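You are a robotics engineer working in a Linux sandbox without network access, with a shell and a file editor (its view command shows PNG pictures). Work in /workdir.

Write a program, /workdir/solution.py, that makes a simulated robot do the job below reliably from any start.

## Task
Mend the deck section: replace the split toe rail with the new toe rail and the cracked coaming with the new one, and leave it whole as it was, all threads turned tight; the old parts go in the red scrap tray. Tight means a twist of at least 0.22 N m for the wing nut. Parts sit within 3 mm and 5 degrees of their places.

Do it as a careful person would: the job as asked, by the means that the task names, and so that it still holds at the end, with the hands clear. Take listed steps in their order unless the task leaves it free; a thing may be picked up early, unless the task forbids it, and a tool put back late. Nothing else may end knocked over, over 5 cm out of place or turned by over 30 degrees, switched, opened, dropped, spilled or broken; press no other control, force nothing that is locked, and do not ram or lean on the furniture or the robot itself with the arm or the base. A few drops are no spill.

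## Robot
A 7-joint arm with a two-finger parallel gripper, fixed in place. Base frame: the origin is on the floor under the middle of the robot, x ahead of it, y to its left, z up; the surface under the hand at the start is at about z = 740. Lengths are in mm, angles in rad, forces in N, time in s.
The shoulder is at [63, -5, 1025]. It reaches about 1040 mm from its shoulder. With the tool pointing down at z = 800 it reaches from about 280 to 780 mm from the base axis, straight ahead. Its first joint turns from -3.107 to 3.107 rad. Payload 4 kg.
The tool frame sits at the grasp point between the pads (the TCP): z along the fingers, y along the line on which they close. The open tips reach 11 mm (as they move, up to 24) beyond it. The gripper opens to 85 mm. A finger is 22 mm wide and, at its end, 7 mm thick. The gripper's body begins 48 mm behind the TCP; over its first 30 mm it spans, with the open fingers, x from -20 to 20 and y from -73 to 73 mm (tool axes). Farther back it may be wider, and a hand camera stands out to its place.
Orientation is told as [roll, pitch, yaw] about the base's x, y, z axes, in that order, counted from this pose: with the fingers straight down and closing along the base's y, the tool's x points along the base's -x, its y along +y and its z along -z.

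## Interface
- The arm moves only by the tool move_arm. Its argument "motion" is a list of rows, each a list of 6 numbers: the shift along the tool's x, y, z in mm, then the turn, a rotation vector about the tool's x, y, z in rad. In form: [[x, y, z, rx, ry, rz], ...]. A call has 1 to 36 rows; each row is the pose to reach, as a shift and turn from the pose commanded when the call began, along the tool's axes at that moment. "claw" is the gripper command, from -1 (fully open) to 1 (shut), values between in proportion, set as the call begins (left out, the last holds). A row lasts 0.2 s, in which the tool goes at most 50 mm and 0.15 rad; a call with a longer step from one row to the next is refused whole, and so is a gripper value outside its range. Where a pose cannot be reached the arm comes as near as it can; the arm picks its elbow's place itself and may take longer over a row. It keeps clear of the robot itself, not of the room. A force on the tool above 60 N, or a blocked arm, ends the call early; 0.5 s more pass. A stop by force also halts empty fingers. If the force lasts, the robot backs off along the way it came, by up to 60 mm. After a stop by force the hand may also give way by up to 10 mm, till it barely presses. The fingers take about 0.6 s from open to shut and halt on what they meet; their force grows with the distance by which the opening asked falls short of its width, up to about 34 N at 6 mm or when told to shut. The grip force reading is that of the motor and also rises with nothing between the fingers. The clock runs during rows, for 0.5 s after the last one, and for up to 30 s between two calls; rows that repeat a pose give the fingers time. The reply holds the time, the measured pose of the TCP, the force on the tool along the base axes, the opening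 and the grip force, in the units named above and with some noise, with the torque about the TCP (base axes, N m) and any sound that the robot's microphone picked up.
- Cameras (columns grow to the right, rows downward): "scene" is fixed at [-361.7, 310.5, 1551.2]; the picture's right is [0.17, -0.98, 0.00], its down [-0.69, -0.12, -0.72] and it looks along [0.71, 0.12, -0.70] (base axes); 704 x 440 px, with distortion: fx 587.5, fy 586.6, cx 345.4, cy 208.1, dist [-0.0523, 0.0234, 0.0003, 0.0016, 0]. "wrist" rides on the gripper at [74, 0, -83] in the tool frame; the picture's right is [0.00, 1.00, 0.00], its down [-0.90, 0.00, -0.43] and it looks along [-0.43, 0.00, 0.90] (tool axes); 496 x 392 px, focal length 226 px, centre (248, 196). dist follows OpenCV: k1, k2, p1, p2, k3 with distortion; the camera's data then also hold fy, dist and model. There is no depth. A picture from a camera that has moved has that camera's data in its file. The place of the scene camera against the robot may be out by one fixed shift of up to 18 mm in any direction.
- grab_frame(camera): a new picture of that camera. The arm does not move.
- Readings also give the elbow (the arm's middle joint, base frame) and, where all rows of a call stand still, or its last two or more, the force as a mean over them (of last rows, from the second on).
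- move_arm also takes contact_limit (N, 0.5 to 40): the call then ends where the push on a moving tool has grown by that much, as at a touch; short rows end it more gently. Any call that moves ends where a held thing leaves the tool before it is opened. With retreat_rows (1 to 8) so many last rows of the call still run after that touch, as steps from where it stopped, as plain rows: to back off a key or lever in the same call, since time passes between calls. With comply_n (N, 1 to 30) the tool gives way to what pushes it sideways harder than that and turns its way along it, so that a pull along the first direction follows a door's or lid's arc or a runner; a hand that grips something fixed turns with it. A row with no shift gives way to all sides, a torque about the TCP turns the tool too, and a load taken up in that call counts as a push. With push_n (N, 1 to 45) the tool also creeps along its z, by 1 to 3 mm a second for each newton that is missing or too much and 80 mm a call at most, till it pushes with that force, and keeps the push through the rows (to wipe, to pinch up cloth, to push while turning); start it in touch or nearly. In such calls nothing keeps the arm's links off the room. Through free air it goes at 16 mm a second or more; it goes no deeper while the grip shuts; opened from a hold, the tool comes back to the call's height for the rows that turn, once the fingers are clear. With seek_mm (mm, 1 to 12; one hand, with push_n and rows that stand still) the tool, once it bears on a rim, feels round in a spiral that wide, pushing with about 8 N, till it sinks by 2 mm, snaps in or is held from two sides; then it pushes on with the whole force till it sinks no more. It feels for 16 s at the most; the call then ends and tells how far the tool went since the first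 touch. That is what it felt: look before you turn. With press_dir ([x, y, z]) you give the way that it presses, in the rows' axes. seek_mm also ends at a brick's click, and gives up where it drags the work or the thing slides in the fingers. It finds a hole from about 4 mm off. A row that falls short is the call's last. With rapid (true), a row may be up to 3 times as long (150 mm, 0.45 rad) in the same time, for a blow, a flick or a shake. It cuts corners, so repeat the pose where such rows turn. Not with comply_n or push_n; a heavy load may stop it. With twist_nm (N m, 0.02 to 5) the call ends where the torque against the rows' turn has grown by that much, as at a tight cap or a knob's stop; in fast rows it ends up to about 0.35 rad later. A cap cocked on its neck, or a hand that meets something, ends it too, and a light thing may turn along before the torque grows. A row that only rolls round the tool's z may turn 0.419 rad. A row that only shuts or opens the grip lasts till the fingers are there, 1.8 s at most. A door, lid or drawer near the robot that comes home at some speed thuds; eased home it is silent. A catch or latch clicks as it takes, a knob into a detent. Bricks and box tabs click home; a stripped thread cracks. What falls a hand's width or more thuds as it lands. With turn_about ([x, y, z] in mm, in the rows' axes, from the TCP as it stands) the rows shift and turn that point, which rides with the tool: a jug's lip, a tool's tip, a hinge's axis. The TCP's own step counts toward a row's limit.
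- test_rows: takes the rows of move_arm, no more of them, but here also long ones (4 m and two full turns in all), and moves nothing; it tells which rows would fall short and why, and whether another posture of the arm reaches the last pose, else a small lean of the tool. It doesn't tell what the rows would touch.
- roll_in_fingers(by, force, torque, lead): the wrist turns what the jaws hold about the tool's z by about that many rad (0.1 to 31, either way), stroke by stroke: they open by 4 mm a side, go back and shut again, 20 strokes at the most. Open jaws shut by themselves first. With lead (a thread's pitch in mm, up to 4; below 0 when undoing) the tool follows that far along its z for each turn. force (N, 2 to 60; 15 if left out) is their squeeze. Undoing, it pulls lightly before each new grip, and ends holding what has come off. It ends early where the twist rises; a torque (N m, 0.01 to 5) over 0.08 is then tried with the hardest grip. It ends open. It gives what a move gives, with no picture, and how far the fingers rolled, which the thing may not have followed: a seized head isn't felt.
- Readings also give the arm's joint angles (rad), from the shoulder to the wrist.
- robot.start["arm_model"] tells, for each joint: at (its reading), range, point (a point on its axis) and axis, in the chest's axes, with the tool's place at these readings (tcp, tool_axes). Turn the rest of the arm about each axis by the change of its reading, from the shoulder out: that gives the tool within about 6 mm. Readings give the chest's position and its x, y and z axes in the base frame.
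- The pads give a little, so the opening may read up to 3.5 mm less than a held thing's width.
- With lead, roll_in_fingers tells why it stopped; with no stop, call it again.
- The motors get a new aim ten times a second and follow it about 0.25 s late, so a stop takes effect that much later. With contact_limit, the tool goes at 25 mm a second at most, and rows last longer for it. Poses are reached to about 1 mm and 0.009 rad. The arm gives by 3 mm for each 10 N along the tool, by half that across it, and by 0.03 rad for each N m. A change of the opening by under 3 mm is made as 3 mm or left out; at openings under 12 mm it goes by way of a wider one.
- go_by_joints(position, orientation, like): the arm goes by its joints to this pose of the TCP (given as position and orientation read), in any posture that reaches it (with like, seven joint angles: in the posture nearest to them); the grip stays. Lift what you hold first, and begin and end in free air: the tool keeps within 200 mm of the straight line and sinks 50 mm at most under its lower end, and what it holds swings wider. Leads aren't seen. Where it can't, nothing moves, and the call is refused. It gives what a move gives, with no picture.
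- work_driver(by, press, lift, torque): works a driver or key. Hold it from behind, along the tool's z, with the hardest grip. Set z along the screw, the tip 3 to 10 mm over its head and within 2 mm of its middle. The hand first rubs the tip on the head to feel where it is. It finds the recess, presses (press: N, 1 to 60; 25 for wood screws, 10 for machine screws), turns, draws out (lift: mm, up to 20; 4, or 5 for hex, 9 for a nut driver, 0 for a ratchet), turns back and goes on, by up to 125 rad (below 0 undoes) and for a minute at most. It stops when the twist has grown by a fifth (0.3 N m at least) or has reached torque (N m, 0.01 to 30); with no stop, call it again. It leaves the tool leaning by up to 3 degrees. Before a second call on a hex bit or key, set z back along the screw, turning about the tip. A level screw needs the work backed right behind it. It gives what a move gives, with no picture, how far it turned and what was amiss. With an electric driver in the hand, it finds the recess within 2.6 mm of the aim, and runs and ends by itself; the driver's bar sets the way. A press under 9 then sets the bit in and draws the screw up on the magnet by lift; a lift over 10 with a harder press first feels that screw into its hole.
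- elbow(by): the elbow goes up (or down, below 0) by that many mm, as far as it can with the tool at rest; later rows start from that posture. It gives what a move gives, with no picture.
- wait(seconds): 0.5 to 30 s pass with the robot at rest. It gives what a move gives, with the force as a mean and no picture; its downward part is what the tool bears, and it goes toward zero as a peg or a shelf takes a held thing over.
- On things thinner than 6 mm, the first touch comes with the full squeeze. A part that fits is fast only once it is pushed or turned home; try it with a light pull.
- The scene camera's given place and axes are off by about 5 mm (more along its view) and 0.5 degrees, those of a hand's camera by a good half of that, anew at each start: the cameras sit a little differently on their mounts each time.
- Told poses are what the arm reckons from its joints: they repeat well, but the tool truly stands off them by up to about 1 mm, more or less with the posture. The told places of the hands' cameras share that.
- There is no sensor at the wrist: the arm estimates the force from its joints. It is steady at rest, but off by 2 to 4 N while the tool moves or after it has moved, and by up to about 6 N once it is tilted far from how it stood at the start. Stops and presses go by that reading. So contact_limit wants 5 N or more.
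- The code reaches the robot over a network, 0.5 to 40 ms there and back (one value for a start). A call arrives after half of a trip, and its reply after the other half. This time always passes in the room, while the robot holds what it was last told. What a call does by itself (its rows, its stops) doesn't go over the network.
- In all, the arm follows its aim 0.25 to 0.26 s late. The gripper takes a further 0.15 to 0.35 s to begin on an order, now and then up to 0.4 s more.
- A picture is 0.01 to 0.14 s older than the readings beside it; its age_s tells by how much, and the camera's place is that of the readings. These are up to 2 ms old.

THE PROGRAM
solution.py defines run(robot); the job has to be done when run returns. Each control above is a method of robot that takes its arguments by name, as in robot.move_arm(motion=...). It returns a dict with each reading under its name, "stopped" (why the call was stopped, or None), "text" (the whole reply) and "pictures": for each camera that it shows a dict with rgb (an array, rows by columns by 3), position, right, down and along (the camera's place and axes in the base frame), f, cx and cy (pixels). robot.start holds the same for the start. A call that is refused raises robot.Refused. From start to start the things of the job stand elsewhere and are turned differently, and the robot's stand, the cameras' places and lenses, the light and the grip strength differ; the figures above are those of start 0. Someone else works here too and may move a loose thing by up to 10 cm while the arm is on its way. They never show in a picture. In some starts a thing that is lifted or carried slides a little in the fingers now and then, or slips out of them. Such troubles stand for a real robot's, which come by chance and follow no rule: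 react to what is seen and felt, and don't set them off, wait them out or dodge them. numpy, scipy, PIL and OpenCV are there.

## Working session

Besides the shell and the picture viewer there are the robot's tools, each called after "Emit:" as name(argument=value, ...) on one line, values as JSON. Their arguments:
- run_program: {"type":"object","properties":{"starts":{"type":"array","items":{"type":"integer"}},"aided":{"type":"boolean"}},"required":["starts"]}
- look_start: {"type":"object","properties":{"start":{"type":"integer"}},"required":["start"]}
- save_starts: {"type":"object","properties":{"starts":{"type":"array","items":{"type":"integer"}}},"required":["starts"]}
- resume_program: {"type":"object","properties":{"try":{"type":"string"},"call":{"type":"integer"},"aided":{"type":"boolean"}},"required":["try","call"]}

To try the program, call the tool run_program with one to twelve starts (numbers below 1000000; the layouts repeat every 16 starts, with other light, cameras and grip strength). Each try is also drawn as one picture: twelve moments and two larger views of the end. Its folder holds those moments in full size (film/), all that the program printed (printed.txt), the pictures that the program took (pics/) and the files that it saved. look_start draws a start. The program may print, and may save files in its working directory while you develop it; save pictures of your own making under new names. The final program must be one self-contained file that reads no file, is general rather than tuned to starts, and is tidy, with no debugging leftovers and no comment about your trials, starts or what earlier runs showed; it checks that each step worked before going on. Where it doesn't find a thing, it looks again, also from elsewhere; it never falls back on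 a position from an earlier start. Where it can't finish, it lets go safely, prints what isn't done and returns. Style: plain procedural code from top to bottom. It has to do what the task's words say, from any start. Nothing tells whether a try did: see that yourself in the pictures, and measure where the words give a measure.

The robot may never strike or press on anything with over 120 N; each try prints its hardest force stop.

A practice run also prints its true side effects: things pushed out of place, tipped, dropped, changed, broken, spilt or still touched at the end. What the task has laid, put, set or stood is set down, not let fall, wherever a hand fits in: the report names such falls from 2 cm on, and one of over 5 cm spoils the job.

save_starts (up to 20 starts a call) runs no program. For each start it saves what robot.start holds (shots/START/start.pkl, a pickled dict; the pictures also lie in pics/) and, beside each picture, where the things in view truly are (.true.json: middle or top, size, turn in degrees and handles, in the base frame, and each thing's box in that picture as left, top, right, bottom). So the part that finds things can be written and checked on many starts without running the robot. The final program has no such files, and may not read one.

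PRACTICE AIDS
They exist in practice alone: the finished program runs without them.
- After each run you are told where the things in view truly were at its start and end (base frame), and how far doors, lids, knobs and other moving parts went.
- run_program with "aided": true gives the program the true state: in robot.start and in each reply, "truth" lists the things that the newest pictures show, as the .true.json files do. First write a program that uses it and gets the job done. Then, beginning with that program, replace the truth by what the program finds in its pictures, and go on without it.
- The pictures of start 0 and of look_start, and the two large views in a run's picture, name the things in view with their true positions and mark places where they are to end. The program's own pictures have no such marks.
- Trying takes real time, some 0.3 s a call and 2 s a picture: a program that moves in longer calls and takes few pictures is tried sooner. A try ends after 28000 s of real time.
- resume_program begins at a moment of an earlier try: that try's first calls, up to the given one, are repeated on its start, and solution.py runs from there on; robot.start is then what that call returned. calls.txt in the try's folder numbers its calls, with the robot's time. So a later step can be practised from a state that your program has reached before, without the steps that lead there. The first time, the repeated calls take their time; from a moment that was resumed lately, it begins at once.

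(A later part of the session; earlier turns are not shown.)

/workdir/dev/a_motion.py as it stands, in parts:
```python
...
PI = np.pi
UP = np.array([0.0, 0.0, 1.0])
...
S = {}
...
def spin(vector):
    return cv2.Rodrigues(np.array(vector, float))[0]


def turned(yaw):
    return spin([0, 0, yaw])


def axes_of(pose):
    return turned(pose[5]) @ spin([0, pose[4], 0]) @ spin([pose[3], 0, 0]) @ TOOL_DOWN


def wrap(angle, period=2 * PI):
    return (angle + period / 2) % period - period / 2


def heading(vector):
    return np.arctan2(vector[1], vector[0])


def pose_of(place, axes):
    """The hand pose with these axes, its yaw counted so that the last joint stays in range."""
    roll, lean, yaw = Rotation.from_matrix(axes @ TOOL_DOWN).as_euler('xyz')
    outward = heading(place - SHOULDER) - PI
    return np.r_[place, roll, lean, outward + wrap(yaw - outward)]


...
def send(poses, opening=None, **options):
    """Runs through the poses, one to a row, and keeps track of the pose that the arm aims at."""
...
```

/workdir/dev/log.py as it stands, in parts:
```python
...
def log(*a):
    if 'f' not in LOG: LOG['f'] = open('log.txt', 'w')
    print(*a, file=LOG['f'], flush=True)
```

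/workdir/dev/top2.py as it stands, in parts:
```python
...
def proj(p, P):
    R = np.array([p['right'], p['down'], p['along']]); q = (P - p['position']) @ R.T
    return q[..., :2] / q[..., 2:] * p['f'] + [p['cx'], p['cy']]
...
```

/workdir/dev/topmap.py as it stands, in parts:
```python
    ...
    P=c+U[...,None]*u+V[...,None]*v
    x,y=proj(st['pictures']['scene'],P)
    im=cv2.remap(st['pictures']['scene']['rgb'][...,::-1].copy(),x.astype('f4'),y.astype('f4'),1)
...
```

View /tmp/m.png

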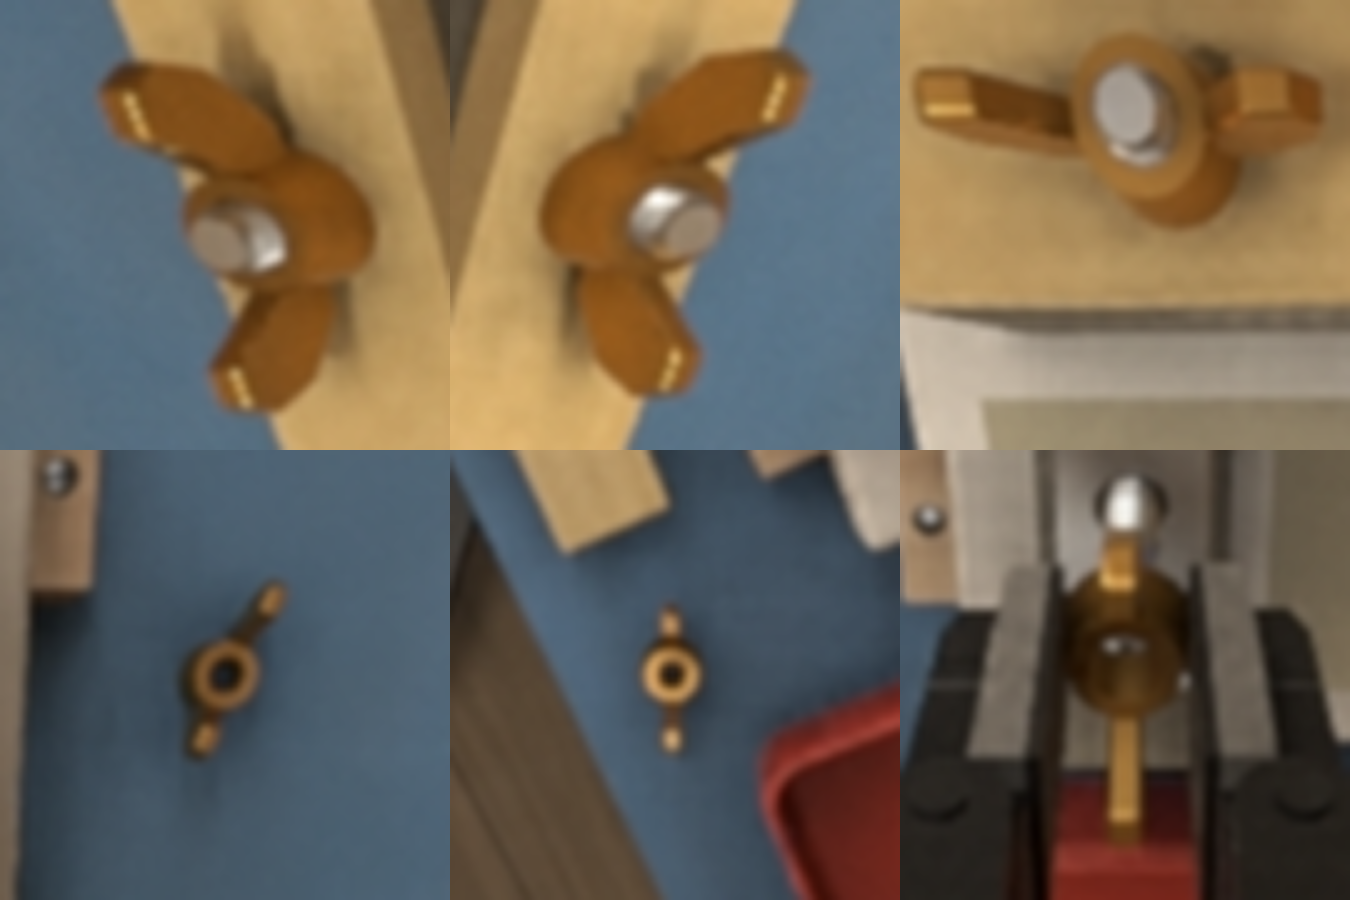

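```bash
cd /workdir && cat > dev/b_world.py <<'EOF'


# ---------------------------------------------------------------- the things, as boxes

DECK, TRAY = 'deck', 'scrap tray'
OLD_RAIL, NEW_RAIL, TRACK = 'split toe rail', 'new toe rail', 'sheet track'
OLD_COAMING, NEW_COAMING, CAP = 'cracked coaming', 'new coaming', 'coaming cap'
NUTS = ['wing nut %d' % number for number in (1, 2, 3, 4)]
BARS = [OLD_RAIL, NEW_RAIL, TRACK, OLD_COAMING, NEW_COAMING, CAP]
SIZES = {DECK: (360, 186, 42), TRAY: (175, 355, 35), TRACK: (270, 24, 10), CAP: (320, 30, 12),
         OLD_RAIL: (320, 32, 38), NEW_RAIL: (320, 32, 38),
         OLD_COAMING: (320, 24, 84), NEW_COAMING: (320, 24, 84)}
SIZES.update({nut: (41, 17, 21) for nut in NUTS})
SIZES = {name: np.array(size, float) for name, size in SIZES.items()}
# Where the middle of each part belongs, seen from the middle of the deck.
SEATS = {OLD_RAIL: (0, -55, 40), NEW_RAIL: (0, -55, 40), TRACK: (0, -55, 64),
         OLD_COAMING: (0, 55, 63), NEW_COAMING: (0, 55, 63), CAP: (0, 55, 111),
         NUTS[0]: (100, -55, 79.5), NUTS[1]: (-100, -55, 79.5),
         NUTS[2]: (100, 55, 127.5), NUTS[3]: (-100, 55, 127.5)}
HOLE_AT = 100.0
STUD_SPARE = 14.0
TRAY_FLOOR = 4.0
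MAP_CELL = 4.0
MAP_CORNER = np.array([-520.0, -420.0])
MAP_SHAPE = (400, 400)
PLACES = {}


def frame(place, axes=np.eye(3)):
    return np.vstack([np.c_[axes, place], [0, 0, 0, 1]])


def tool_frame(pose):
    return frame(pose[:3], axes_of(pose))


def pose_at(where):
    return pose_of(where[:3, 3], where[:3, :3])


def moved(where, points):
    return np.asarray(points) @ where[:3, :3].T + where[:3, 3]


def nudged(where, change):
    """The frame shifted and turned along its own axes."""
    return where @ frame(change[:3], spin(change[3:]))


def seat(name):
    return PLACES[DECK] @ frame(SEATS[name])


def stud_top(name):
    """Height of the studs that this part sits on."""
    return seat(NUTS[0] if SEATS[name][1] < 0 else NUTS[2])[2, 3] - SIZES[NUTS[0]][2] / 2 + STUD_SPARE


def lattice(*axes):
    return np.stack(np.meshgrid(*axes, indexing='ij'), -1).reshape(-1, len(axes))


def spaced(low, high, gap):
    return np.linspace(low, high, int(np.ceil(abs(high - low) / gap)) + 1)


def skin(name, gap=10.0):
    """Points on the faces of a thing's box, in its own frame."""
    half = SIZES[name] / 2
    points = lattice(*[spaced(-h, h, gap) for h in half])
    return points[(np.abs(points) > half - 0.01).any(1)]


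def boxes_of(name):
    """Middle and size of the boxes that make up a thing, in its own frame."""
    length, width, height = SIZES[name]
    if name == TRAY:
        return ([((0, 0, (TRAY_FLOOR - height) / 2), (length, width, TRAY_FLOOR))]
                + [((side * (length / 2 - 4), 0, 0), (6, width - 2, height)) for side in (-1, 1)]
                + [((0, side * (width / 2 - 4), 0), (length - 2, 6, height)) for side in (-1, 1)])
    boxes = [((0, 0, 0), SIZES[name])]
    if name == DECK:
        boxes += [((x, 0, -10), (46, 232, 22)) for x in (-130, 130)]
        for x, y, z in (SEATS[nut] for nut in NUTS):
            top = z - SIZES[NUTS[0]][2] / 2 + STUD_SPARE
            boxes.append(((x, y, top / 2), (8, 8, top)))
    return boxes


def entry(starts, ways, margin=0.0, skip=()):
    """How far along each ray it first enters a known thing; infinite where it meets none."""
    nearest = np.full(np.broadcast(starts, ways).shape[:-1], np.inf)
    for name, where in PLACES.items():
        if name in skip:
            continue
        start, way = (starts - where[:3, 3]) @ where[:3, :3], ways @ where[:3, :3]
        way = np.where(np.abs(way) < 1e-9, 1e-9, way)
        for middle, size in boxes_of(name):
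            centre, half = (middle - start) / way, (np.array(size) / 2 + margin) / np.abs(way)
            near, far = (centre - half).max(-1), (centre + half).min(-1)
            nearest = np.where((near < far) & (far > 0), np.minimum(nearest, near), nearest)
    return nearest


def map_points(height):
    cells = lattice(np.arange(MAP_SHAPE[0]), np.arange(MAP_SHAPE[1]))
    return np.c_[MAP_CORNER + MAP_CELL * cells, np.full(len(cells), height)].reshape(*MAP_SHAPE, 3)


def on_map(layer, points):
    cells = np.rint((points[..., :2] - MAP_CORNER) / MAP_CELL).astype(int)
    cells = np.clip(cells, 0, np.array(MAP_SHAPE) - 1)
    return layer[cells[..., 0], cells[..., 1]]


def ground(points, margin=0.0, skip=()):
    """Height of what lies under each point, with all things grown sideways by the margin."""
    above = points * [1, 1, 0] + 2000 * UP
    known = 2000 - entry(above, -UP, margin, skip) - margin
    return np.maximum(known, on_map(S['clutter'], points))


def tip_reach(opening):
    return np.interp(opening, [0, 17, 32, 50, 85], [24.0, 24.4, 23.6, 20.7, 10.7])


def hand_points(opening):
    """Points on the outside of the hand and its camera, in the tool frame."""
    gap, tip = opening / 2, tip_reach(opening)
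    slabs = [(-11, 11, gap, gap + 8, tip), (-11, 11, gap, gap + 20, tip - 34),
             (-14, 14, gap, gap + 32, tip - 44), (-20, 20, 0, max(gap + 32, 50), -48),
             (-40, 40, 0, 73, -65), (45, 105, 0, 25, -62), (-42, 42, 0, 45, -130)]
    points = np.vstack([lattice(spaced(x0, x1, 12), spaced(y0, y1, 12), [z])
                        for x0, x1, y0, y1, z in slabs])
    return np.vstack([points, points * [1, -1, 1]])


def headroom(poses, points, margin, skip=()):
    """For each pose, how far the points that ride with the tool stay over what is under them."""
    riding = np.array([moved(tool_frame(pose), points) for pose in poses])
    return (riding[..., 2] - ground(riding, margin, skip)).min(1)
EOF
cat > dev/c_vision.py <<'EOF'


# ---------------------------------------------------------------- seeing

# Hue (degrees), its tolerance, and least and most saturation, with the table as the white card.
COLOURS = {NEW_RAIL: (-58, 12, 0.42, 1.4), NEW_COAMING: (-28, 11, 0.36, 1.4), TRAY: (-8, 9, 0.5, 1.6),
           CAP: (-67, 11, 0.27, 0.55), OLD_RAIL: (-58, 35, 0.07, 0.2), OLD_COAMING: (-58, 35, 0.07, 0.2),
           TRACK: (0, 999, -1, 0.09)}
COLOURS.update({nut: (-62, 18, 0.35, 2.0) for nut in NUTS})
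GREY_FROM_TABLE = np.array([0.26, -0.21])


def make_view(picture, opening):
    """A wrist picture with its camera's frame and its colours counted from those of the table."""
    rgb = np.asarray(picture['rgb'], np.float32)
    light = np.log(cv2.GaussianBlur(rgb, (0, 0), 0.7) + 4)
    tint = light[..., ::2] - light[..., 1:2]
    blueness = tint[..., 1] - tint[..., 0]
    blue = (blueness > max(0.15, 0.6 * np.percentile(blueness, 97))) & (rgb[..., 2] > 50)
    if blue.mean() > 0.08:
        S['table tint'] = np.median(tint[blue], axis=0)
    tint = tint - S.get('table tint', np.array([-0.21, 0.15], np.float32))
    axes = np.array([picture['right'], picture['down'], picture['along']], float).T
    rows, columns = np.indices(rgb.shape[:2])
    beside = np.abs(columns - picture['cx']) > 0.8 * opening - 5
    fingers = (rows > 327) | (beside & (rows > np.interp(opening, [30, 85], [210, 222])))
    return dict(image=np.sqrt(cv2.GaussianBlur(rgb, (0, 0), 0.6)), tint=tint.astype(np.float32),
                camera=frame(picture['position'], axes), f=picture['f'], open=~fingers,
                centre=np.array([picture['cx'], picture['cy']], float) - 0.5)


def snap():
    send([S['aim']])
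    picture = S['robot'].grab_frame(camera='wrist')['pictures']['wrist']
    return make_view(picture, S['width'])


def camera_of(view, mount=None):
    return nudged(view['camera'], S['mount'] if mount is None else mount)


def project(view, points, mount=None):
    camera = camera_of(view, mount)
    local = (points - camera[:3, 3]) @ camera[:3, :3]
    return view['centre'] + view['f'] * local[..., :2] / np.maximum(local[..., 2:], 1e-3)


def sample(image, pixels):
    """The image at these pixels, and zero outside it."""
    flat = np.clip(pixels, -9, 9999).reshape(-1, 2).astype(np.float32)
    padded = np.resize(flat, (-(-len(flat) // 500), 500, 2))
    values = cv2.remap(image.astype(np.float32), padded, None, cv2.INTER_LINEAR)
    return values.reshape(-1, *image.shape[2:])[:len(flat)].reshape(pixels.shape[:-1] + image.shape[2:])


def in_picture(view, pixels):
    return sample(view['open'], pixels) > 0.99


def in_sight(view, points, skip=()):
    eye = camera_of(view)[:3, 3]
    return in_picture(view, project(view, points)) & (entry(eye, points - eye, -0.8, skip) > 0.995)


def tableness(view):
    return np.clip((0.24 - np.linalg.norm(view['tint'], axis=-1)) / 0.1, 0, 1)


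def likeness(view, name):
    """For each pixel, from 0 to 1, how well it has the colour of this thing."""
    hue, leeway, least, most = COLOURS[name]
    colour = view['tint'] - GREY_FROM_TABLE
    strength = np.linalg.norm(colour, axis=-1)
    off = np.abs(wrap(np.degrees(np.arctan2(colour[..., 1], colour[..., 0])) - hue, 360))
    return (np.clip(2.5 - 2 * off / leeway, 0, 1) * np.clip(0.5 + (strength - least) / 0.05, 0, 1)
            * np.clip(0.5 + (most - strength) / 0.05, 0, 1))


def seen_from_above(views, masks, height, unseen):
    """The masks laid out on the map at this height, as a mean over the views that show each cell."""
    points, total, count = map_points(height), 0.0, 0.0
    for view, mask in zip(views, masks):
        pixels = project(view, points)
        shown = in_picture(view, pixels)
        total, count = total + shown * sample(mask, pixels), count + shown
    return np.where(count > 0, total / np.maximum(count, 1), unseen).astype(np.float32)


def likely_places(views, name, height, width, count=3):
    """Level frames at this height where a face of the thing's length and this width has its colour."""
    layer = seen_from_above(views, [likeness(view, name) for view in views], height, 0.3) - 0.3
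    length = SIZES[name][0]
    reach = int(np.hypot(length, width) / 2 / MAP_CELL) + 5
    cells = MAP_CELL * lattice(*[np.arange(-reach, reach + 1)] * 2).reshape(2 * reach + 1, -1, 2)
    yaws, scores = np.arange(0, PI, PI / 72), []
    for yaw in yaws:
        beyond = (np.abs(cells @ turned(yaw)[:2, :2]) - [length / 2, width / 2]).max(-1)
        inner, ring = np.clip(0.5 - beyond / MAP_CELL, 0, 1), (beyond > 2) & (beyond < 16)
        scores.append(cv2.filter2D(layer, -1, inner / inner.sum() - 0.6 * ring / ring.sum(),
                                   borderType=cv2.BORDER_CONSTANT))
    best, which, points, places = np.max(scores, 0), np.argmax(scores, 0), map_points(height), []
    while len(places) < count and best.max() > 0.2:
        cell = np.unravel_index(best.argmax(), MAP_SHAPE)
        places.append(frame(points[cell], turned(yaws[which[cell]])))
        best[np.linalg.norm(points - points[cell], axis=-1) < 90] = 0
    return places


def rectangle(length, width, height, gap):
    """Points round a level rectangle, each with the way that its edge runs."""
    xs, ys = spaced(4 - length / 2, length / 2 - 4, gap), spaced(4 - width / 2, width / 2 - 4, gap / 2)
    return np.vstack([lattice(xs, [-width / 2, width / 2], [height], [1], [0], [0]),
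                      lattice([-length / 2, length / 2], ys, [height], [0], [1], [0])])


def outline(name):
    """Points on the edges of a thing, in its own frame, each with the way that its edge runs."""
    length, width, height = SIZES[name]
    if name == DECK:
        return np.vstack([rectangle(length, width, height / 2, 12), rectangle(332, 58, height / 2, 12)])
    if name == TRAY:
        rim = rectangle(length - 4, width - 4, height / 2 - 1, 12)
        return rim[(np.abs(rim[:, :2]) < [length / 2 - 16, width / 2 - 16]).any(1)]
    round_hole = np.arange(0, 2 * PI, PI / 5)
    cos, sin, flat = np.cos(round_hole), np.sin(round_hole), 0 * round_hole
    edges = [rectangle(length, width, z, 10) for z in (-height / 2, height / 2)]
    edges += [np.c_[x + 5.4 * cos, 5.4 * sin, flat + z, -sin, cos, flat]
              for x in (-HOLE_AT, HOLE_AT) for z in (-height / 2, height / 2)]
    edges.append(lattice([-length / 2, length / 2], [-width / 2, width / 2],
                         spaced(4 - height / 2, height / 2 - 4, 8), [0], [0], [1]))
    return np.vstack(edges)


def edges_near(view, points, ways, reach):
    """The sharpest edge across each of these edge points: its pixel, its normal and its sharpness."""
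    pixels = project(view, points)
    along = project(view, points + ways) - pixels
    along /= np.linalg.norm(along, axis=1, keepdims=True) + 1e-9
    across = along[:, ::-1] * [1, -1]
    steps = np.arange(-reach - 1, reach + 1.1, 0.5)
    lines = pixels[:, None] + steps[:, None] * across[:, None]
    profile = sum(sample(view['image'], lines + side * along[:, None]) for side in (-1, 0, 1)) / 3
    slope = np.linalg.norm(profile[:, 2:] - profile[:, :-2], axis=-1)
    before, middle, after = slope[:, :-2], slope[:, 1:-1], slope[:, 2:]
    peaks = middle * ((middle >= before) & (middle > after))
    pick = (np.minimum(peaks, 1.5) + 0.1 * peaks) * np.exp(-(steps[2:-2] / reach) ** 2)
    at = np.arange(len(points)), pick.argmax(1)
    bend = np.minimum(before[at] - 2 * middle[at] + after[at], -1e-6)
    offset = steps[2:-2][at[1]] + 0.5 * np.clip((before[at] - after[at]) / (2 * bend), -0.5, 0.5)
    return pixels + offset[:, None] * across, across, peaks[at]


def fit(views, names, spread, mount_spread=np.zeros(6), reaches=(10, 6, 3, 2)):
    """Moves the things as one until their edges lie on those in the views.

    The spreads tell how far the first thing and the camera's mount may be off along their own axes.
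    Returns the share of the edge points in sight that have an edge on them.
    """
    origin, mount = PLACES[names[0]], S['mount']
    within = {name: np.linalg.inv(origin) @ PLACES[name] for name in names}
    points = np.vstack([moved(within[name], outline(name)[:, :3]) for name in names])
    ways = np.vstack([outline(name)[:, 3:] @ within[name][:3, :3].T for name in names])
    scale, state = np.r_[spread, mount_spread], np.zeros(12)

    def misses(trial):
        where, change = nudged(origin, (trial * scale)[:6]), (trial * scale)[6:]
        return np.concatenate([((project(view, moved(where, own), mount + change) - pixels) * across).sum(1)
                               for view, own, pixels, across in found])

    for reach in reaches:
        where, found, shown = PLACES[names[0]], [], 0
        for view in views:
            visible = in_sight(view, moved(where, points))
            if visible.any():
                pixels, across, sharpness = edges_near(view, moved(where, points[visible]),
                                                       ways[visible] @ where[:3, :3].T, reach)
                clear = sharpness > 0.3
                found.append((view, points[visible][clear], pixels[clear], across[clear]))
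                shown += visible.sum()
        if shown < 20:
            return 0.0
        for _ in range(5):
            miss = misses(state)
            slopes = np.stack([(misses(state + 1e-3 * unit) - miss) / 1e-3 if size else 0 * miss
                               for unit, size in zip(np.eye(12), scale)], 1)
            weighted = slopes.T / (1 + (3 * miss / reach) ** 2)
            state -= np.linalg.solve(weighted @ slopes + np.eye(12), weighted @ miss + state)
        S['mount'] = mount + (state * scale)[6:]
        PLACES.update({name: nudged(origin, (state * scale)[:6]) @ within[name] for name in names})
    return (np.abs(misses(state)) < 1.2).sum() / shown
EOF
cat > dev/t_vis.py <<'EOF'
import pickle, time, sys
for f in ('a_motion','b_world','c_vision'): exec(open(f'dev/{f}.py').read())
np.set_printoptions(precision=2, suppress=True, linewidth=200)
FLAT = np.array([20,20,0,0,0,.1])
def err(name, t):
    F = PLACES[name]; a = np.radians(t['yaw']); return np.r_[turned(a).T @ (F[:3,3] - t['centre']), np.degrees(wrap(heading(F[:,0]) - a, PI))]
def draw(view, names):
    im = cv2.resize((view['image']**2).clip(0,255).astype(np.uint8)[..., ::-1], None, fx=2, fy=2)
    for n in names:
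        P = moved(PLACES[n], outline(n)[:, :3]); P = P[in_sight(view, P)]
        for x, y in project(view, P): cv2.circle(im, (int(round(2*x+.5)), int(round(2*y+.5))), 1, (0,255,0), -1)
    return im
if __name__ == '__main__':
  for s in (0,7,9,11,12,14,15):
    V, T = pickle.load(open(f'runs/010_start{s}/views.pkl', 'rb')); T = {t['name']: t for t in T}
    for v in V: T.update({t['name']: t for t in v['truth']})
    T[TRAY] = T['red scrap tray']
    S.clear(); PLACES.clear(); S['mount'] = np.zeros(6)
    W = [make_view(v['pic'], v['width']) for v in V]; high = W[1:4]
    t0 = time.time()
    for n, z in ((CAP, 878), (TRAY, 770), (NEW_RAIL, 778), (NEW_COAMING, 824)):
        L = likely_places(high, n, z, SIZES[n][1]); PLACES[n] = L[0] @ frame([0,0,-SIZES[n][2]/2 + (5 if n == TRAY else 0)])
        print(s, n, len(L), err(n, T[n]), end=' | ')
    F = PLACES[CAP]
    if F[:2,1] @ F[:2,3] < 0: F = nudged(F, [0,0,0,0,0,PI])
    PLACES[DECK] = F @ frame(-np.array(SEATS[CAP]))
    names = [DECK, OLD_RAIL, TRACK, OLD_COAMING, CAP]
    for n in names[1:] + NUTS: PLACES[n] = seat(n)
    q = fit(high, names, FLAT, reaches=(6,4,3)); print('\n  coarse', round(q,2), err(CAP, T[CAP]), round(time.time()-t0,1))
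    for n in NUTS: PLACES[n] = seat(n)
    q = fit(W[4:11], names, FLAT, np.r_[3,3,3,.006,.006,.006], reaches=(8,6,4,3,2,2)); print('  cal', round(q,2), err(CAP, T[CAP]), err(TRACK, T[TRACK]), S['mount'][:3], np.degrees(S['mount'][3:]), round(time.time()-t0,1))
    for n, ws in ((NEW_RAIL, W[11:13]), (NEW_COAMING, W[13:15]), (TRAY, W[15:])):
        for w in ws:
            PLACES[n] = likely_places([w], n, PLACES[n][2,3] + SIZES[n][2]/2, SIZES[n][1])[0] @ frame([0,0,-SIZES[n][2]/2])
            q = fit([w], [n], FLAT); print('  ', n, round(q,2), err(n, T[n]), end='')
    print()
    if s == 9: cv2.imwrite('/tmp/m.png', np.vstack([np.hstack([draw(W[i], [n for n in PLACES if n not in NUTS]) for i in r]) for r in ((6,10),(14,15))]))
EOF
python dev/t_vis.py
```

```text
0 coaming cap 3 [ 1.41 -2.83  0.    0.  ] | 0 scrap tray 3 [-1.41 -2.83  0.5   0.  ] | 0 new toe rail 3 [-0.3  -4.23  0.   -1.5 ] | 0 new coaming 3 [ 4.13 -8.48  0.    0.5 ] | 
  coarse 0.51 [-0.45 -1.42  0.    0.02] 1.8
  cal 0.6 [-0.3   0.45  0.    0.05] [0.51 0.05 0.   0.05] [  2.19 -10.33  -5.89] [-2.08 -0.27  0.1 ] 2.1
   new toe rail 0.86 [-2.43 -1.02  0.   -0.28]   new toe rail 0.87 [-3.74 -1.26  0.   -0.23]   new coaming 0.86 [-2.27 -0.3   0.    0.29]   new coaming 0.76 [ 1.   -0.5   0.    0.31]   scrap tray 0.7 [ 3.35 -7.93  0.5  -0.15]
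7 coaming cap 3 [-0.   -1.41  0.    0.  ] | 7 scrap tray 3 [2.12 3.54 0.5  0.  ] | 7 new toe rail 3 [ 2.23  0.14  0.   -0.5 ] | 7 new coaming 3 [-16.65   1.94   0.    -1.5 ] | 
  coarse 0.61 [ 0.15  1.24  0.   -0.33] 2.0
  cal 0.77 [ 1.35  1.01  0.   -0.28] [ 0.81 -0.1   0.   -0.28] [-2.91 -0.38 -0.63] [-0.11  0.08  0.61] 2.2
   new toe rail 1.0 [ 0.09 -0.22  0.   -0.92]   new toe rail 1.0 [ 1.23  0.62  0.   -0.77]   new coaming 0.97 [ 1.   -0.19  0.   -0.64]   new coaming 0.95 [-1.12 -0.51  0.   -0.76]   scrap tray 0.99 [ 1.41 -0.2   0.5  -0.2 ]
9 coaming cap 3 [-0.   -7.07  0.    0.  ] | 9 scrap tray 3 [-3.54 -0.71  0.5   0.  ] | 9 new toe rail 3 [-1.44  1.39  0.   -1.5 ] | 9 new coaming 3 [-0.71  2.12  0.   -2.5 ] | 
  coarse 0.59 [ 0.27 -1.2   0.   -0.28] 1.7
  cal 0.76 [0.23 0.01 0.   0.09] [0.4  0.32 0.   0.09] [ 2.28  0.63 -5.71] [-0.02 -0.55 -0.07] 2.0
   new toe rail 1.0 [-0.22  0.95  0.    0.08]   new toe rail 0.97 [-0.55  0.58  0.    0.08]   new coaming 0.95 [-0.08 -0.4   0.   -0.36]   new coaming 0.94 [-0.04  0.22  0.   -0.27]   scrap tray 0.98 [-0.19  0.51  0.5   0.24]
11 coaming cap 3 [-2.12 -0.71  0.    0.  ] | 11 scrap tray 3 [0.   4.24 0.5  0.  ] | 11 new toe rail 3 [-3.6   0.21  0.    0.5 ] | 11 new coaming 2 [23.09 -0.14  0.   -0.5 ] | 
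  coarse 0.57 [ 0.61  0.75  0.   -0.03] 1.8
  cal 0.73 [ 0.54  0.87  0.   -0.06] [ 1.13  0.47  0.   -0.06] [ 1.32 -1.89  6.07] [ 0.04  0.1  -0.13] 2.1
   new toe rail 0.92 [-0.36 -0.09  0.   -0.18]   new toe rail 0.91 [-0.63 -0.16  0.   -0.17]   new coaming 0.92 [-0.47  0.4   0.    0.04]   new coaming 0.91 [0.96 0.26 0.   0.05]   scrap tray 1.0 [ 2.11  0.15  0.5  -0.16]
12 coaming cap 3 [-1.41 -2.83  0.    0.  ] | 12 scrap tray 3 [1.41 2.83 0.5  0.  ] | 12 new toe rail 3 [-2.94 -1.16  0.    0.  ] | 12 new coaming 3 [-0.79  2.09  0.   -1.  ] | 
  coarse 0.74 [-0.18  0.63  0.   -0.03] 2.1
  cal 0.76 [-1.24  0.18  0.    0.02] [-0.5  -0.22  0.    0.02] [-1.67 -0.31 -0.79] [-0.06  0.1  -0.05] 2.4
   new toe rail 0.99 [0.05 0.39 0.   0.28]   new toe rail 0.93 [-1.07  0.5   0.    0.29]   new coaming 1.0 [ 1.52 -0.35  0.    0.48]   new coaming 0.94 [ 1.59 -0.41  0.    0.45]   scrap tray 0.99 [0.41 1.14 0.5  0.19]
14 coaming cap 3 [-0.   -1.41  0.    0.  ] | 14 scrap tray 3 [-3.54  3.54  0.5   0.  ] | 14 new toe rail 3 [-3.11  2.7   0.    0.  ] | 14 new coaming 3 [ 0.  0.  0. -1.] | 
  coarse 0.55 [-1.13  2.53  0.    0.32] 2.2
  cal 0.69 [-0.07  1.21  0.   -0.03] [-0.12  0.1   0.   -0.03] [ 2.48  1.19 -3.04] [-0.23 -0.13  0.18] 2.4
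   new toe rail 0.89 [-0.56  0.52  0.   -0.21]   new toe rail 0.89 [-1.05  0.98  0.   -0.2 ]   new coaming 0.89 [-1.79  0.48  0.   -0.57]   new coaming 0.85 [-1.76  0.65  0.   -0.36]   scrap tray 0.99 [ 1.62  0.54  0.5  -0.15]
15 coaming cap 3 [-4.  3.  0.  0.] | 15 scrap tray 3 [-3.   8.   0.5  0. ] | 15 new toe rail 3 [8.13 3.72 0.   0.5 ] | 15 new coaming 3 [4.78 4.71 0.   0.5 ] | 
  coarse 0.67 [-2.94  6.17  0.    0.28] 2.0
  cal 0.75 [ 0.63  1.59  0.   -0.16] [ 0.32  1.6   0.   -0.16] [0.76 1.98 4.82] [-0.18  0.26  0.22] 2.3
   new toe rail 1.0 [0.52 0.26 0.   0.32]   new toe rail 0.96 [0.48 0.07 0.   0.29]   new coaming 0.98 [ 0.28  0.66  0.   -0.01]   new coaming 0.94 [ 0.48  0.23  0.   -0.04]   scrap tray 1.0 [ 0.83  0.44  0.5  -0.05]
```

View /tmp/m.png

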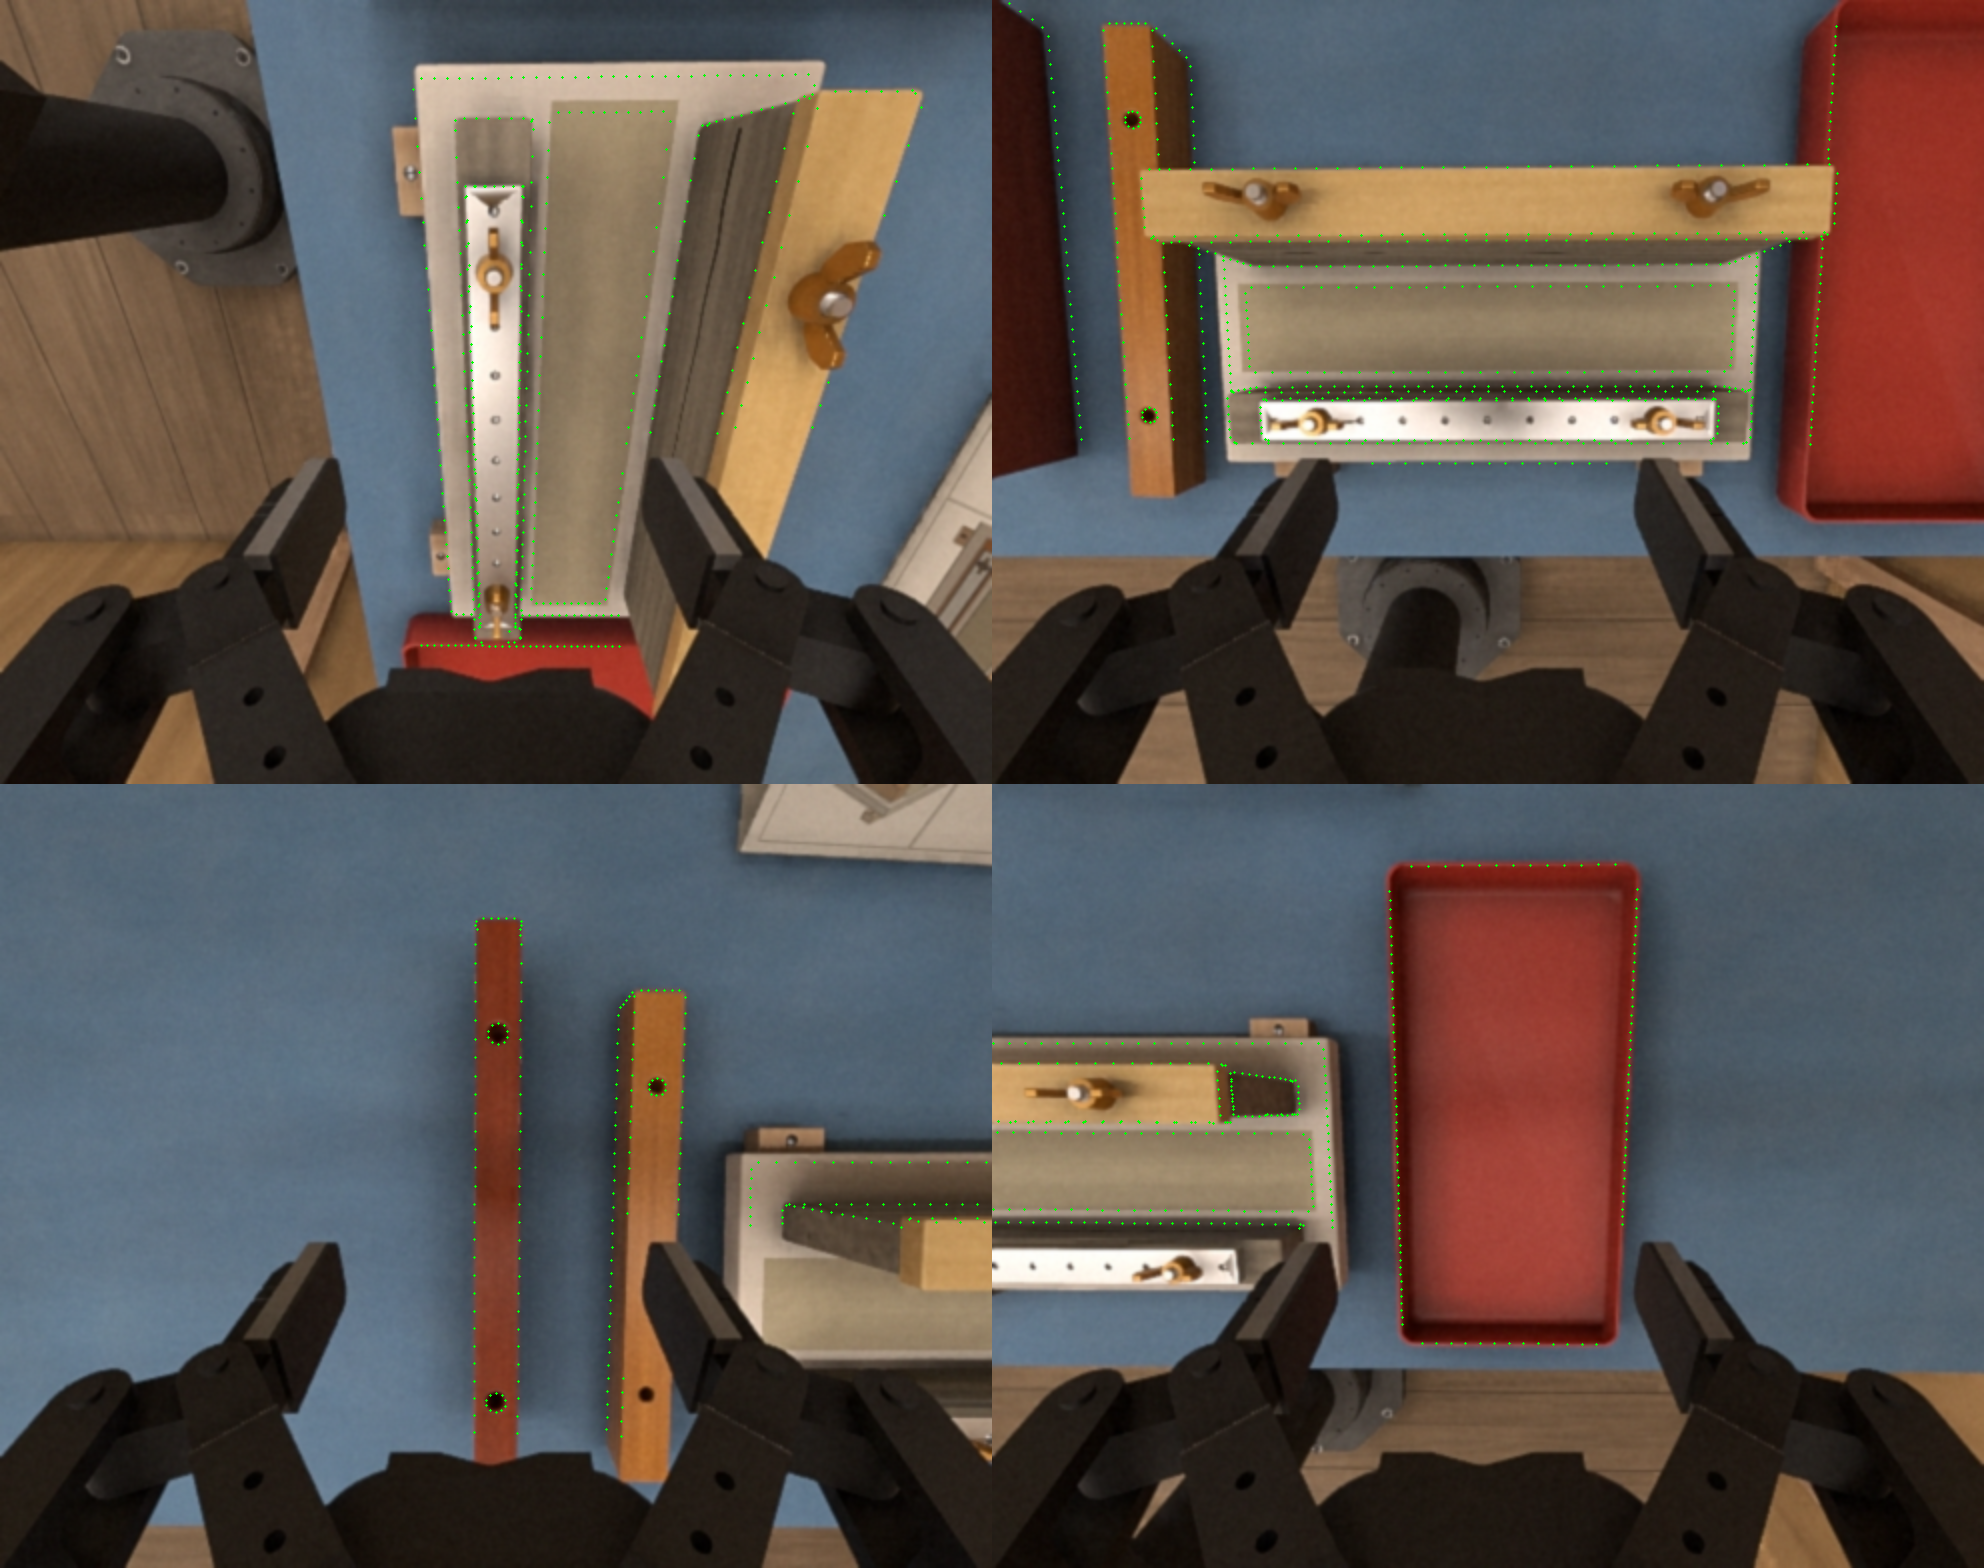

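```bash
cd /workdir && sed -i 's/DECK: (360, 186, 42)/DECK: (370, 190, 42)/' dev/b_world.py && sed -i 's/rectangle(332, 58,/rectangle(342, 60,/' dev/c_vision.py && cat > dev/t_bias.py <<'EOF'
exec(open('dev/t_vis.py').read().split("if __name__")[0])
acc = {}
for s in (0,7,9,11,12,14,15):
    V, T = pickle.load(open(f'runs/010_start{s}/views.pkl', 'rb')); T = {t['name']: t for t in T}
    for v in V: T.update({t['name']: t for t in v['truth']})
    T[TRAY] = T['red scrap tray']
    S.clear(); PLACES.clear(); S['mount'] = np.zeros(6)
    W = [make_view(v['pic'], v['width']) for v in V]
    D = turned(np.radians(T[TRACK]['yaw'])); c = D.T @ (np.array(T[TRACK]['centre']) + T[CAP]['centre']) / 2
    c = [np.round(c[0]/50)*50, 22 + np.round((c[1]-22)/50)*50 if s != 15 else c[1], 761]
    F0 = PLACES[DECK] = frame(D @ c, D)
    names = [DECK, OLD_RAIL, TRACK, OLD_COAMING, CAP]
    for n in names[1:] + NUTS: PLACES[n] = seat(n)
    for n in (NEW_RAIL, NEW_COAMING, TRAY): PLACES[n] = frame(T[n]['centre'], turned(np.radians(T[n]['yaw'])))
    q = fit(W[4:11], names, FLAT, np.r_[3,3,3,.006,.006,.006], reaches=(8,6,4,3,2,2))
    E = np.linalg.inv(F0) @ PLACES[DECK]
    print(s, c, round(q,2), E[:2,3], round(np.degrees(heading(E[:,0])),2), S['mount'][:3], np.degrees(S['mount'][3:]))
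    for n, ws in [(n, W[4:11]) for n in names] + [(NEW_RAIL, W[11:13]), (NEW_COAMING, W[13:15]), (TRAY, W[15:])]:
        if n not in names: fit(ws, [n], FLAT)
        O = outline(n)
        for w in ws:
            F = PLACES[n]; P = moved(F, O[:, :3]); vis = in_sight(w, P)
            if not vis.any(): continue
            px, ac, sh = edges_near(w, P[vis], O[vis, 3:] @ F[:3,:3].T, 3)
            for o, p, x, a, k in zip(O[vis], P[vis], px, ac, sh):
                if k < .3 or o[5] == 1: continue
                if abs(abs(o[0]) - 100) < 6 and abs(o[1]) < 6: out = np.r_[o[0] - np.sign(o[0])*100, o[1], 0] / 5.4; key = 'hole'
                elif o[3] == 1: out = np.array([0, np.sign(o[1]), 0]); key = ('y', abs(o[1]))
                else: out = np.array([np.sign(o[0]), 0, 0]); key = ('x', abs(o[0]))
                p0 = project(w, p); g = (project(w, p + F[:3,:3] @ out) - p0) @ a
                if abs(g) > .4: acc.setdefault((n, str(key), o[2]), []).append(((x - p0) @ a / g, k))
for k in sorted(acc):
    a = np.array(acc[k]); print(k[0], k[1].replace('np.float64',''), k[2], len(a), np.percentile(a[:,0], [25,50,75]), 'sharp', np.median(a[:,1]).round(1))
EOF
python dev/t_bias.py
```

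```text
0 [np.float64(-50.0), np.float64(522.0), 761] 0.78 [1.   0.49] 0.01 [  1.46  -0.19 -12.15] [-0.08 -0.08  0.15]
7 [np.float64(150.0), np.float64(572.0), 761] 0.81 [1.02 0.56] -0.2 [-2.48 -0.15 -0.96] [-0.07 -0.03  0.48]
9 [np.float64(150.0), np.float64(622.0), 761] 0.83 [-0.13  0.36] 0.01 [ 0.96  0.42 -6.57] [-0.15 -0.2   0.1 ]
11 [np.float64(50.0), np.float64(622.0), 761] 0.77 [0.42 0.55] -0.04 [ 0.63 -1.8   5.9 ] [ 0.03  0.29 -0.1 ]
12 [np.float64(100.0), np.float64(522.0), 761] 0.8 [-0.81  0.14] 0.03 [-1.42 -0.86 -1.37] [-0.27  0.03 -0.1 ]
14 [np.float64(150.0), np.float64(572.0), 761] 0.75 [-0.19  0.72] -0.08 [ 2.12  0.9  -3.4 ] [-0.34 -0.03  0.25]
15 [np.float64(0.0), np.float64(622.0), 761] 0.81 [0.58 1.58] -0.19 [1.02 2.26 4.61] [-0.1   0.21  0.24]
coaming cap ('x', (160.0)) -6.0 11 [0.75 0.82 0.88] sharp 1.9
coaming cap ('x', (160.0)) 6.0 370 [-0.27 -0.    0.23] sharp 2.6
coaming cap ('y', (15.0)) -6.0 845 [-0.49 -0.12  0.04] sharp 2.0
coaming cap ('y', (15.0)) 6.0 1837 [-0.18  0.07  0.35] sharp 1.9
cracked coaming ('x', (160.0)) -42.0 12 [0.11 0.38 0.5 ] sharp 2.6
cracked coaming ('y', (12.0)) -42.0 900 [-0.71 -0.39 -0.04] sharp 2.9
deck ('x', (171.0)) 21.0 828 [-0.79 -0.49 -0.14] sharp 1.3
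deck ('x', (185.0)) 21.0 1911 [-0.53 -0.2   0.04] sharp 4.2
deck ('y', (30.0)) 21.0 2300 [-1.86 -1.28  1.77] sharp 1.2
deck ('y', (95.0)) 21.0 1557 [-2.88 -1.36  2.25] sharp 2.8
new coaming ('x', (160.0)) 42.0 80 [-0.83 -0.4  -0.05] sharp 2.2
new coaming ('y', (12.0)) -42.0 33 [0.6  0.7  0.93] sharp 1.2
new coaming ('y', (12.0)) 42.0 854 [-0.44 -0.15  0.06] sharp 1.4
new coaming hole 42.0 280 [-1.51 -0.95 -0.39] sharp 3.7
new toe rail ('x', (160.0)) 19.0 126 [-1.13 -0.29 -0.08] sharp 1.6
new toe rail ('y', (16.0)) 19.0 904 [0.   0.2  0.43] sharp 2.2
new toe rail hole 19.0 280 [-1.63 -1.2  -0.73] sharp 4.3
scrap tray ('x', (85.5)) 16.5 683 [-0.48 -0.16  0.45] sharp 2.7
scrap tray ('y', (175.5)) 16.5 182 [0.03 0.15 0.42] sharp 2.6
sheet track ('x', (135.0)) -5.0 70 [-0.78 -0.5  -0.3 ] sharp 4.8
sheet track ('x', (135.0)) 5.0 335 [-0.92 -0.62 -0.3 ] sharp 3.5
sheet track ('y', (12.0)) -5.0 1547 [-0.58  0.24  0.76] sharp 3.6
sheet track ('y', (12.0)) 5.0 2185 [-0.49 -0.2   0.11] sharp 4.0
split toe rail ('x', (160.0)) 19.0 429 [-0.7   0.05  1.05] sharp 2.5
split toe rail ('y', (16.0)) -19.0 971 [-0.95 -0.62  0.04] sharp 1.9
split toe rail ('y', (16.0)) 19.0 2267 [-0.42 -0.11  0.16] sharp 1.8
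```

```bash
cd /workdir && python - <<'EOF'
import re
s=open('dev/b_world.py').read()
s=s.replace('-55,','-57,').replace(' 55,',' 53,')
open('dev/b_world.py','w').write(s)
s=open('dev/c_vision.py').read()
s=s.replace('rectangle(342, 60,','rectangle(341, 60,').replace('5.4 *','4.4 *')
open('dev/c_vision.py','w').write(s)
s=open('dev/t_bias.py').read()
s=s.replace("F0 = PLACES[DECK] = frame(D @ c, D)","c[1] += 2; F0 = PLACES[DECK] = frame(D @ c, D)").replace('np.r_[3,3,3,','np.r_[3,3,7,').replace('/ 5.4','/ 4.4')
s=s.replace("    for n, ws in [(n","""    if s == 0:
        import json
        keep = dict(PLACES)
        for f, n, w, z in (('012_start0/pics/434', TRACK, 24, 29), ('012_start0/pics/571', OLD_RAIL, 32, 72), ('013_start0/pics/378', CAP, 30, 36), ('013_start0/pics/469', OLD_COAMING, 24, 120)):
            j = json.load(open(f'runs/{f}_wrist.json')); j = j.get('camera', j); j['rgb'] = cv2.imread(f'runs/{f}_wrist.png')[..., ::-1]
            if 'f' not in j: print(j.keys())
            vw = make_view(j, w); G = PLACES[n] = F0 @ frame(np.array(SEATS[n]) + [0, 0, z + (5 if n == TRACK else 0)])
            if n == OLD_RAIL: PLACES.pop(TRACK)
            if n == OLD_COAMING: PLACES.pop(CAP)
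            qq = fit([vw], [n], [6, 1, 6, .005, .05, .005]); E = np.linalg.inv(G) @ PLACES[n]
            print('  in hand', n, round(qq, 2), E[:3,3], np.degrees(Rotation.from_matrix(E[:3,:3]).as_rotvec())); PLACES.update(keep)
    for n, ws in [(n""")
open('dev/t_bias.py','w').write(s)
EOF
python dev/t_bias.py | head -24; cat runs/012_start0/pics/434_wrist.json
```

```text
0 [np.float64(-50.0), np.float64(524.0), 761] 0.91 [0.97 0.39] 0.04 [  1.49  -0.08 -12.  ] [-0.04 -0.1   0.12]
  in hand sheet track 0.73 [-1.21 -0.12 -1.27] [0.05 0.8  0.05]
  in hand split toe rail 0.9 [ 0.01 -0.11 -1.37] [ 0.   -0.08  0.03]
  in hand coaming cap 0.87 [-0.83  0.06  0.47] [-0.   -0.48  0.04]
  in hand cracked coaming 1.0 [-1.11 -0.61 -0.51] [0.04 0.13 0.12]
7 [np.float64(150.0), np.float64(574.0), 761] 0.96 [1.07 0.5 ] -0.24 [-2.5  -0.19 -0.84] [-0.06 -0.03  0.52]
9 [np.float64(150.0), np.float64(624.0), 761] 0.95 [-0.17  0.28] 0.04 [ 1.06  0.51 -6.34] [-0.12 -0.24  0.06]
11 [np.float64(50.0), np.float64(624.0), 761] 0.93 [0.4  0.49] -0.03 [ 0.7  -1.57  5.98] [ 0.1   0.27 -0.13]
12 [np.float64(100.0), np.float64(524.0), 761] 0.94 [-0.81  0.09] 0.02 [-1.44 -0.7  -1.2 ] [-0.21  0.04 -0.08]
14 [np.float64(150.0), np.float64(574.0), 761] 0.87 [-0.28  0.59] -0.01 [ 2.17  1.32 -3.21] [-0.22 -0.05  0.18]
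15 [np.float64(0.0), np.float64(624.0), 761] 0.95 [0.55 1.59] -0.17 [1.02 2.19 4.74] [-0.11  0.2   0.2 ]
coaming cap ('x', (160.0)) -6.0 11 [0.7  0.75 0.82] sharp 1.9
coaming cap ('x', (160.0)) 6.0 370 [-0.35 -0.06  0.17] sharp 2.7
coaming cap ('y', (15.0)) -6.0 845 [-0.52 -0.13  0.02] sharp 2.0
coaming cap ('y', (15.0)) 6.0 1831 [-0.18  0.06  0.34] sharp 1.9
cracked coaming ('x', (160.0)) -42.0 12 [0.09 0.38 0.53] sharp 2.5
cracked coaming ('y', (12.0)) -42.0 900 [-0.76 -0.46 -0.09] sharp 2.9
deck ('x', (170.5)) 21.0 826 [-0.37 -0.11  0.11] sharp 1.3
deck ('x', (185.0)) 21.0 1899 [-0.61 -0.27 -0.  ] sharp 4.2
deck ('y', (30.0)) 21.0 2168 [-0.19 -0.    0.26] sharp 1.2
deck ('y', (95.0)) 21.0 1452 [-1.1  -0.49  0.66] sharp 2.9
new coaming ('x', (160.0)) 42.0 80 [-1.23 -0.8  -0.62] sharp 2.2
new coaming ('y', (12.0)) 42.0 854 [-0.46 -0.16  0.05] sharp 1.4
new coaming hole 42.0 280 [-0.34  0.06  0.38] sharp 3.7
{"position": [242.3, 417.4, 974.5], "right": [0.706, 0.7083, -0.0002], "down": [0.6761, -0.6739, 0.2978], "along": [0.2108, -0.2104, -0.9547], "f": 225.8, "cx": 248.0, "cy": 196.0, "age_s": 0.034}
```

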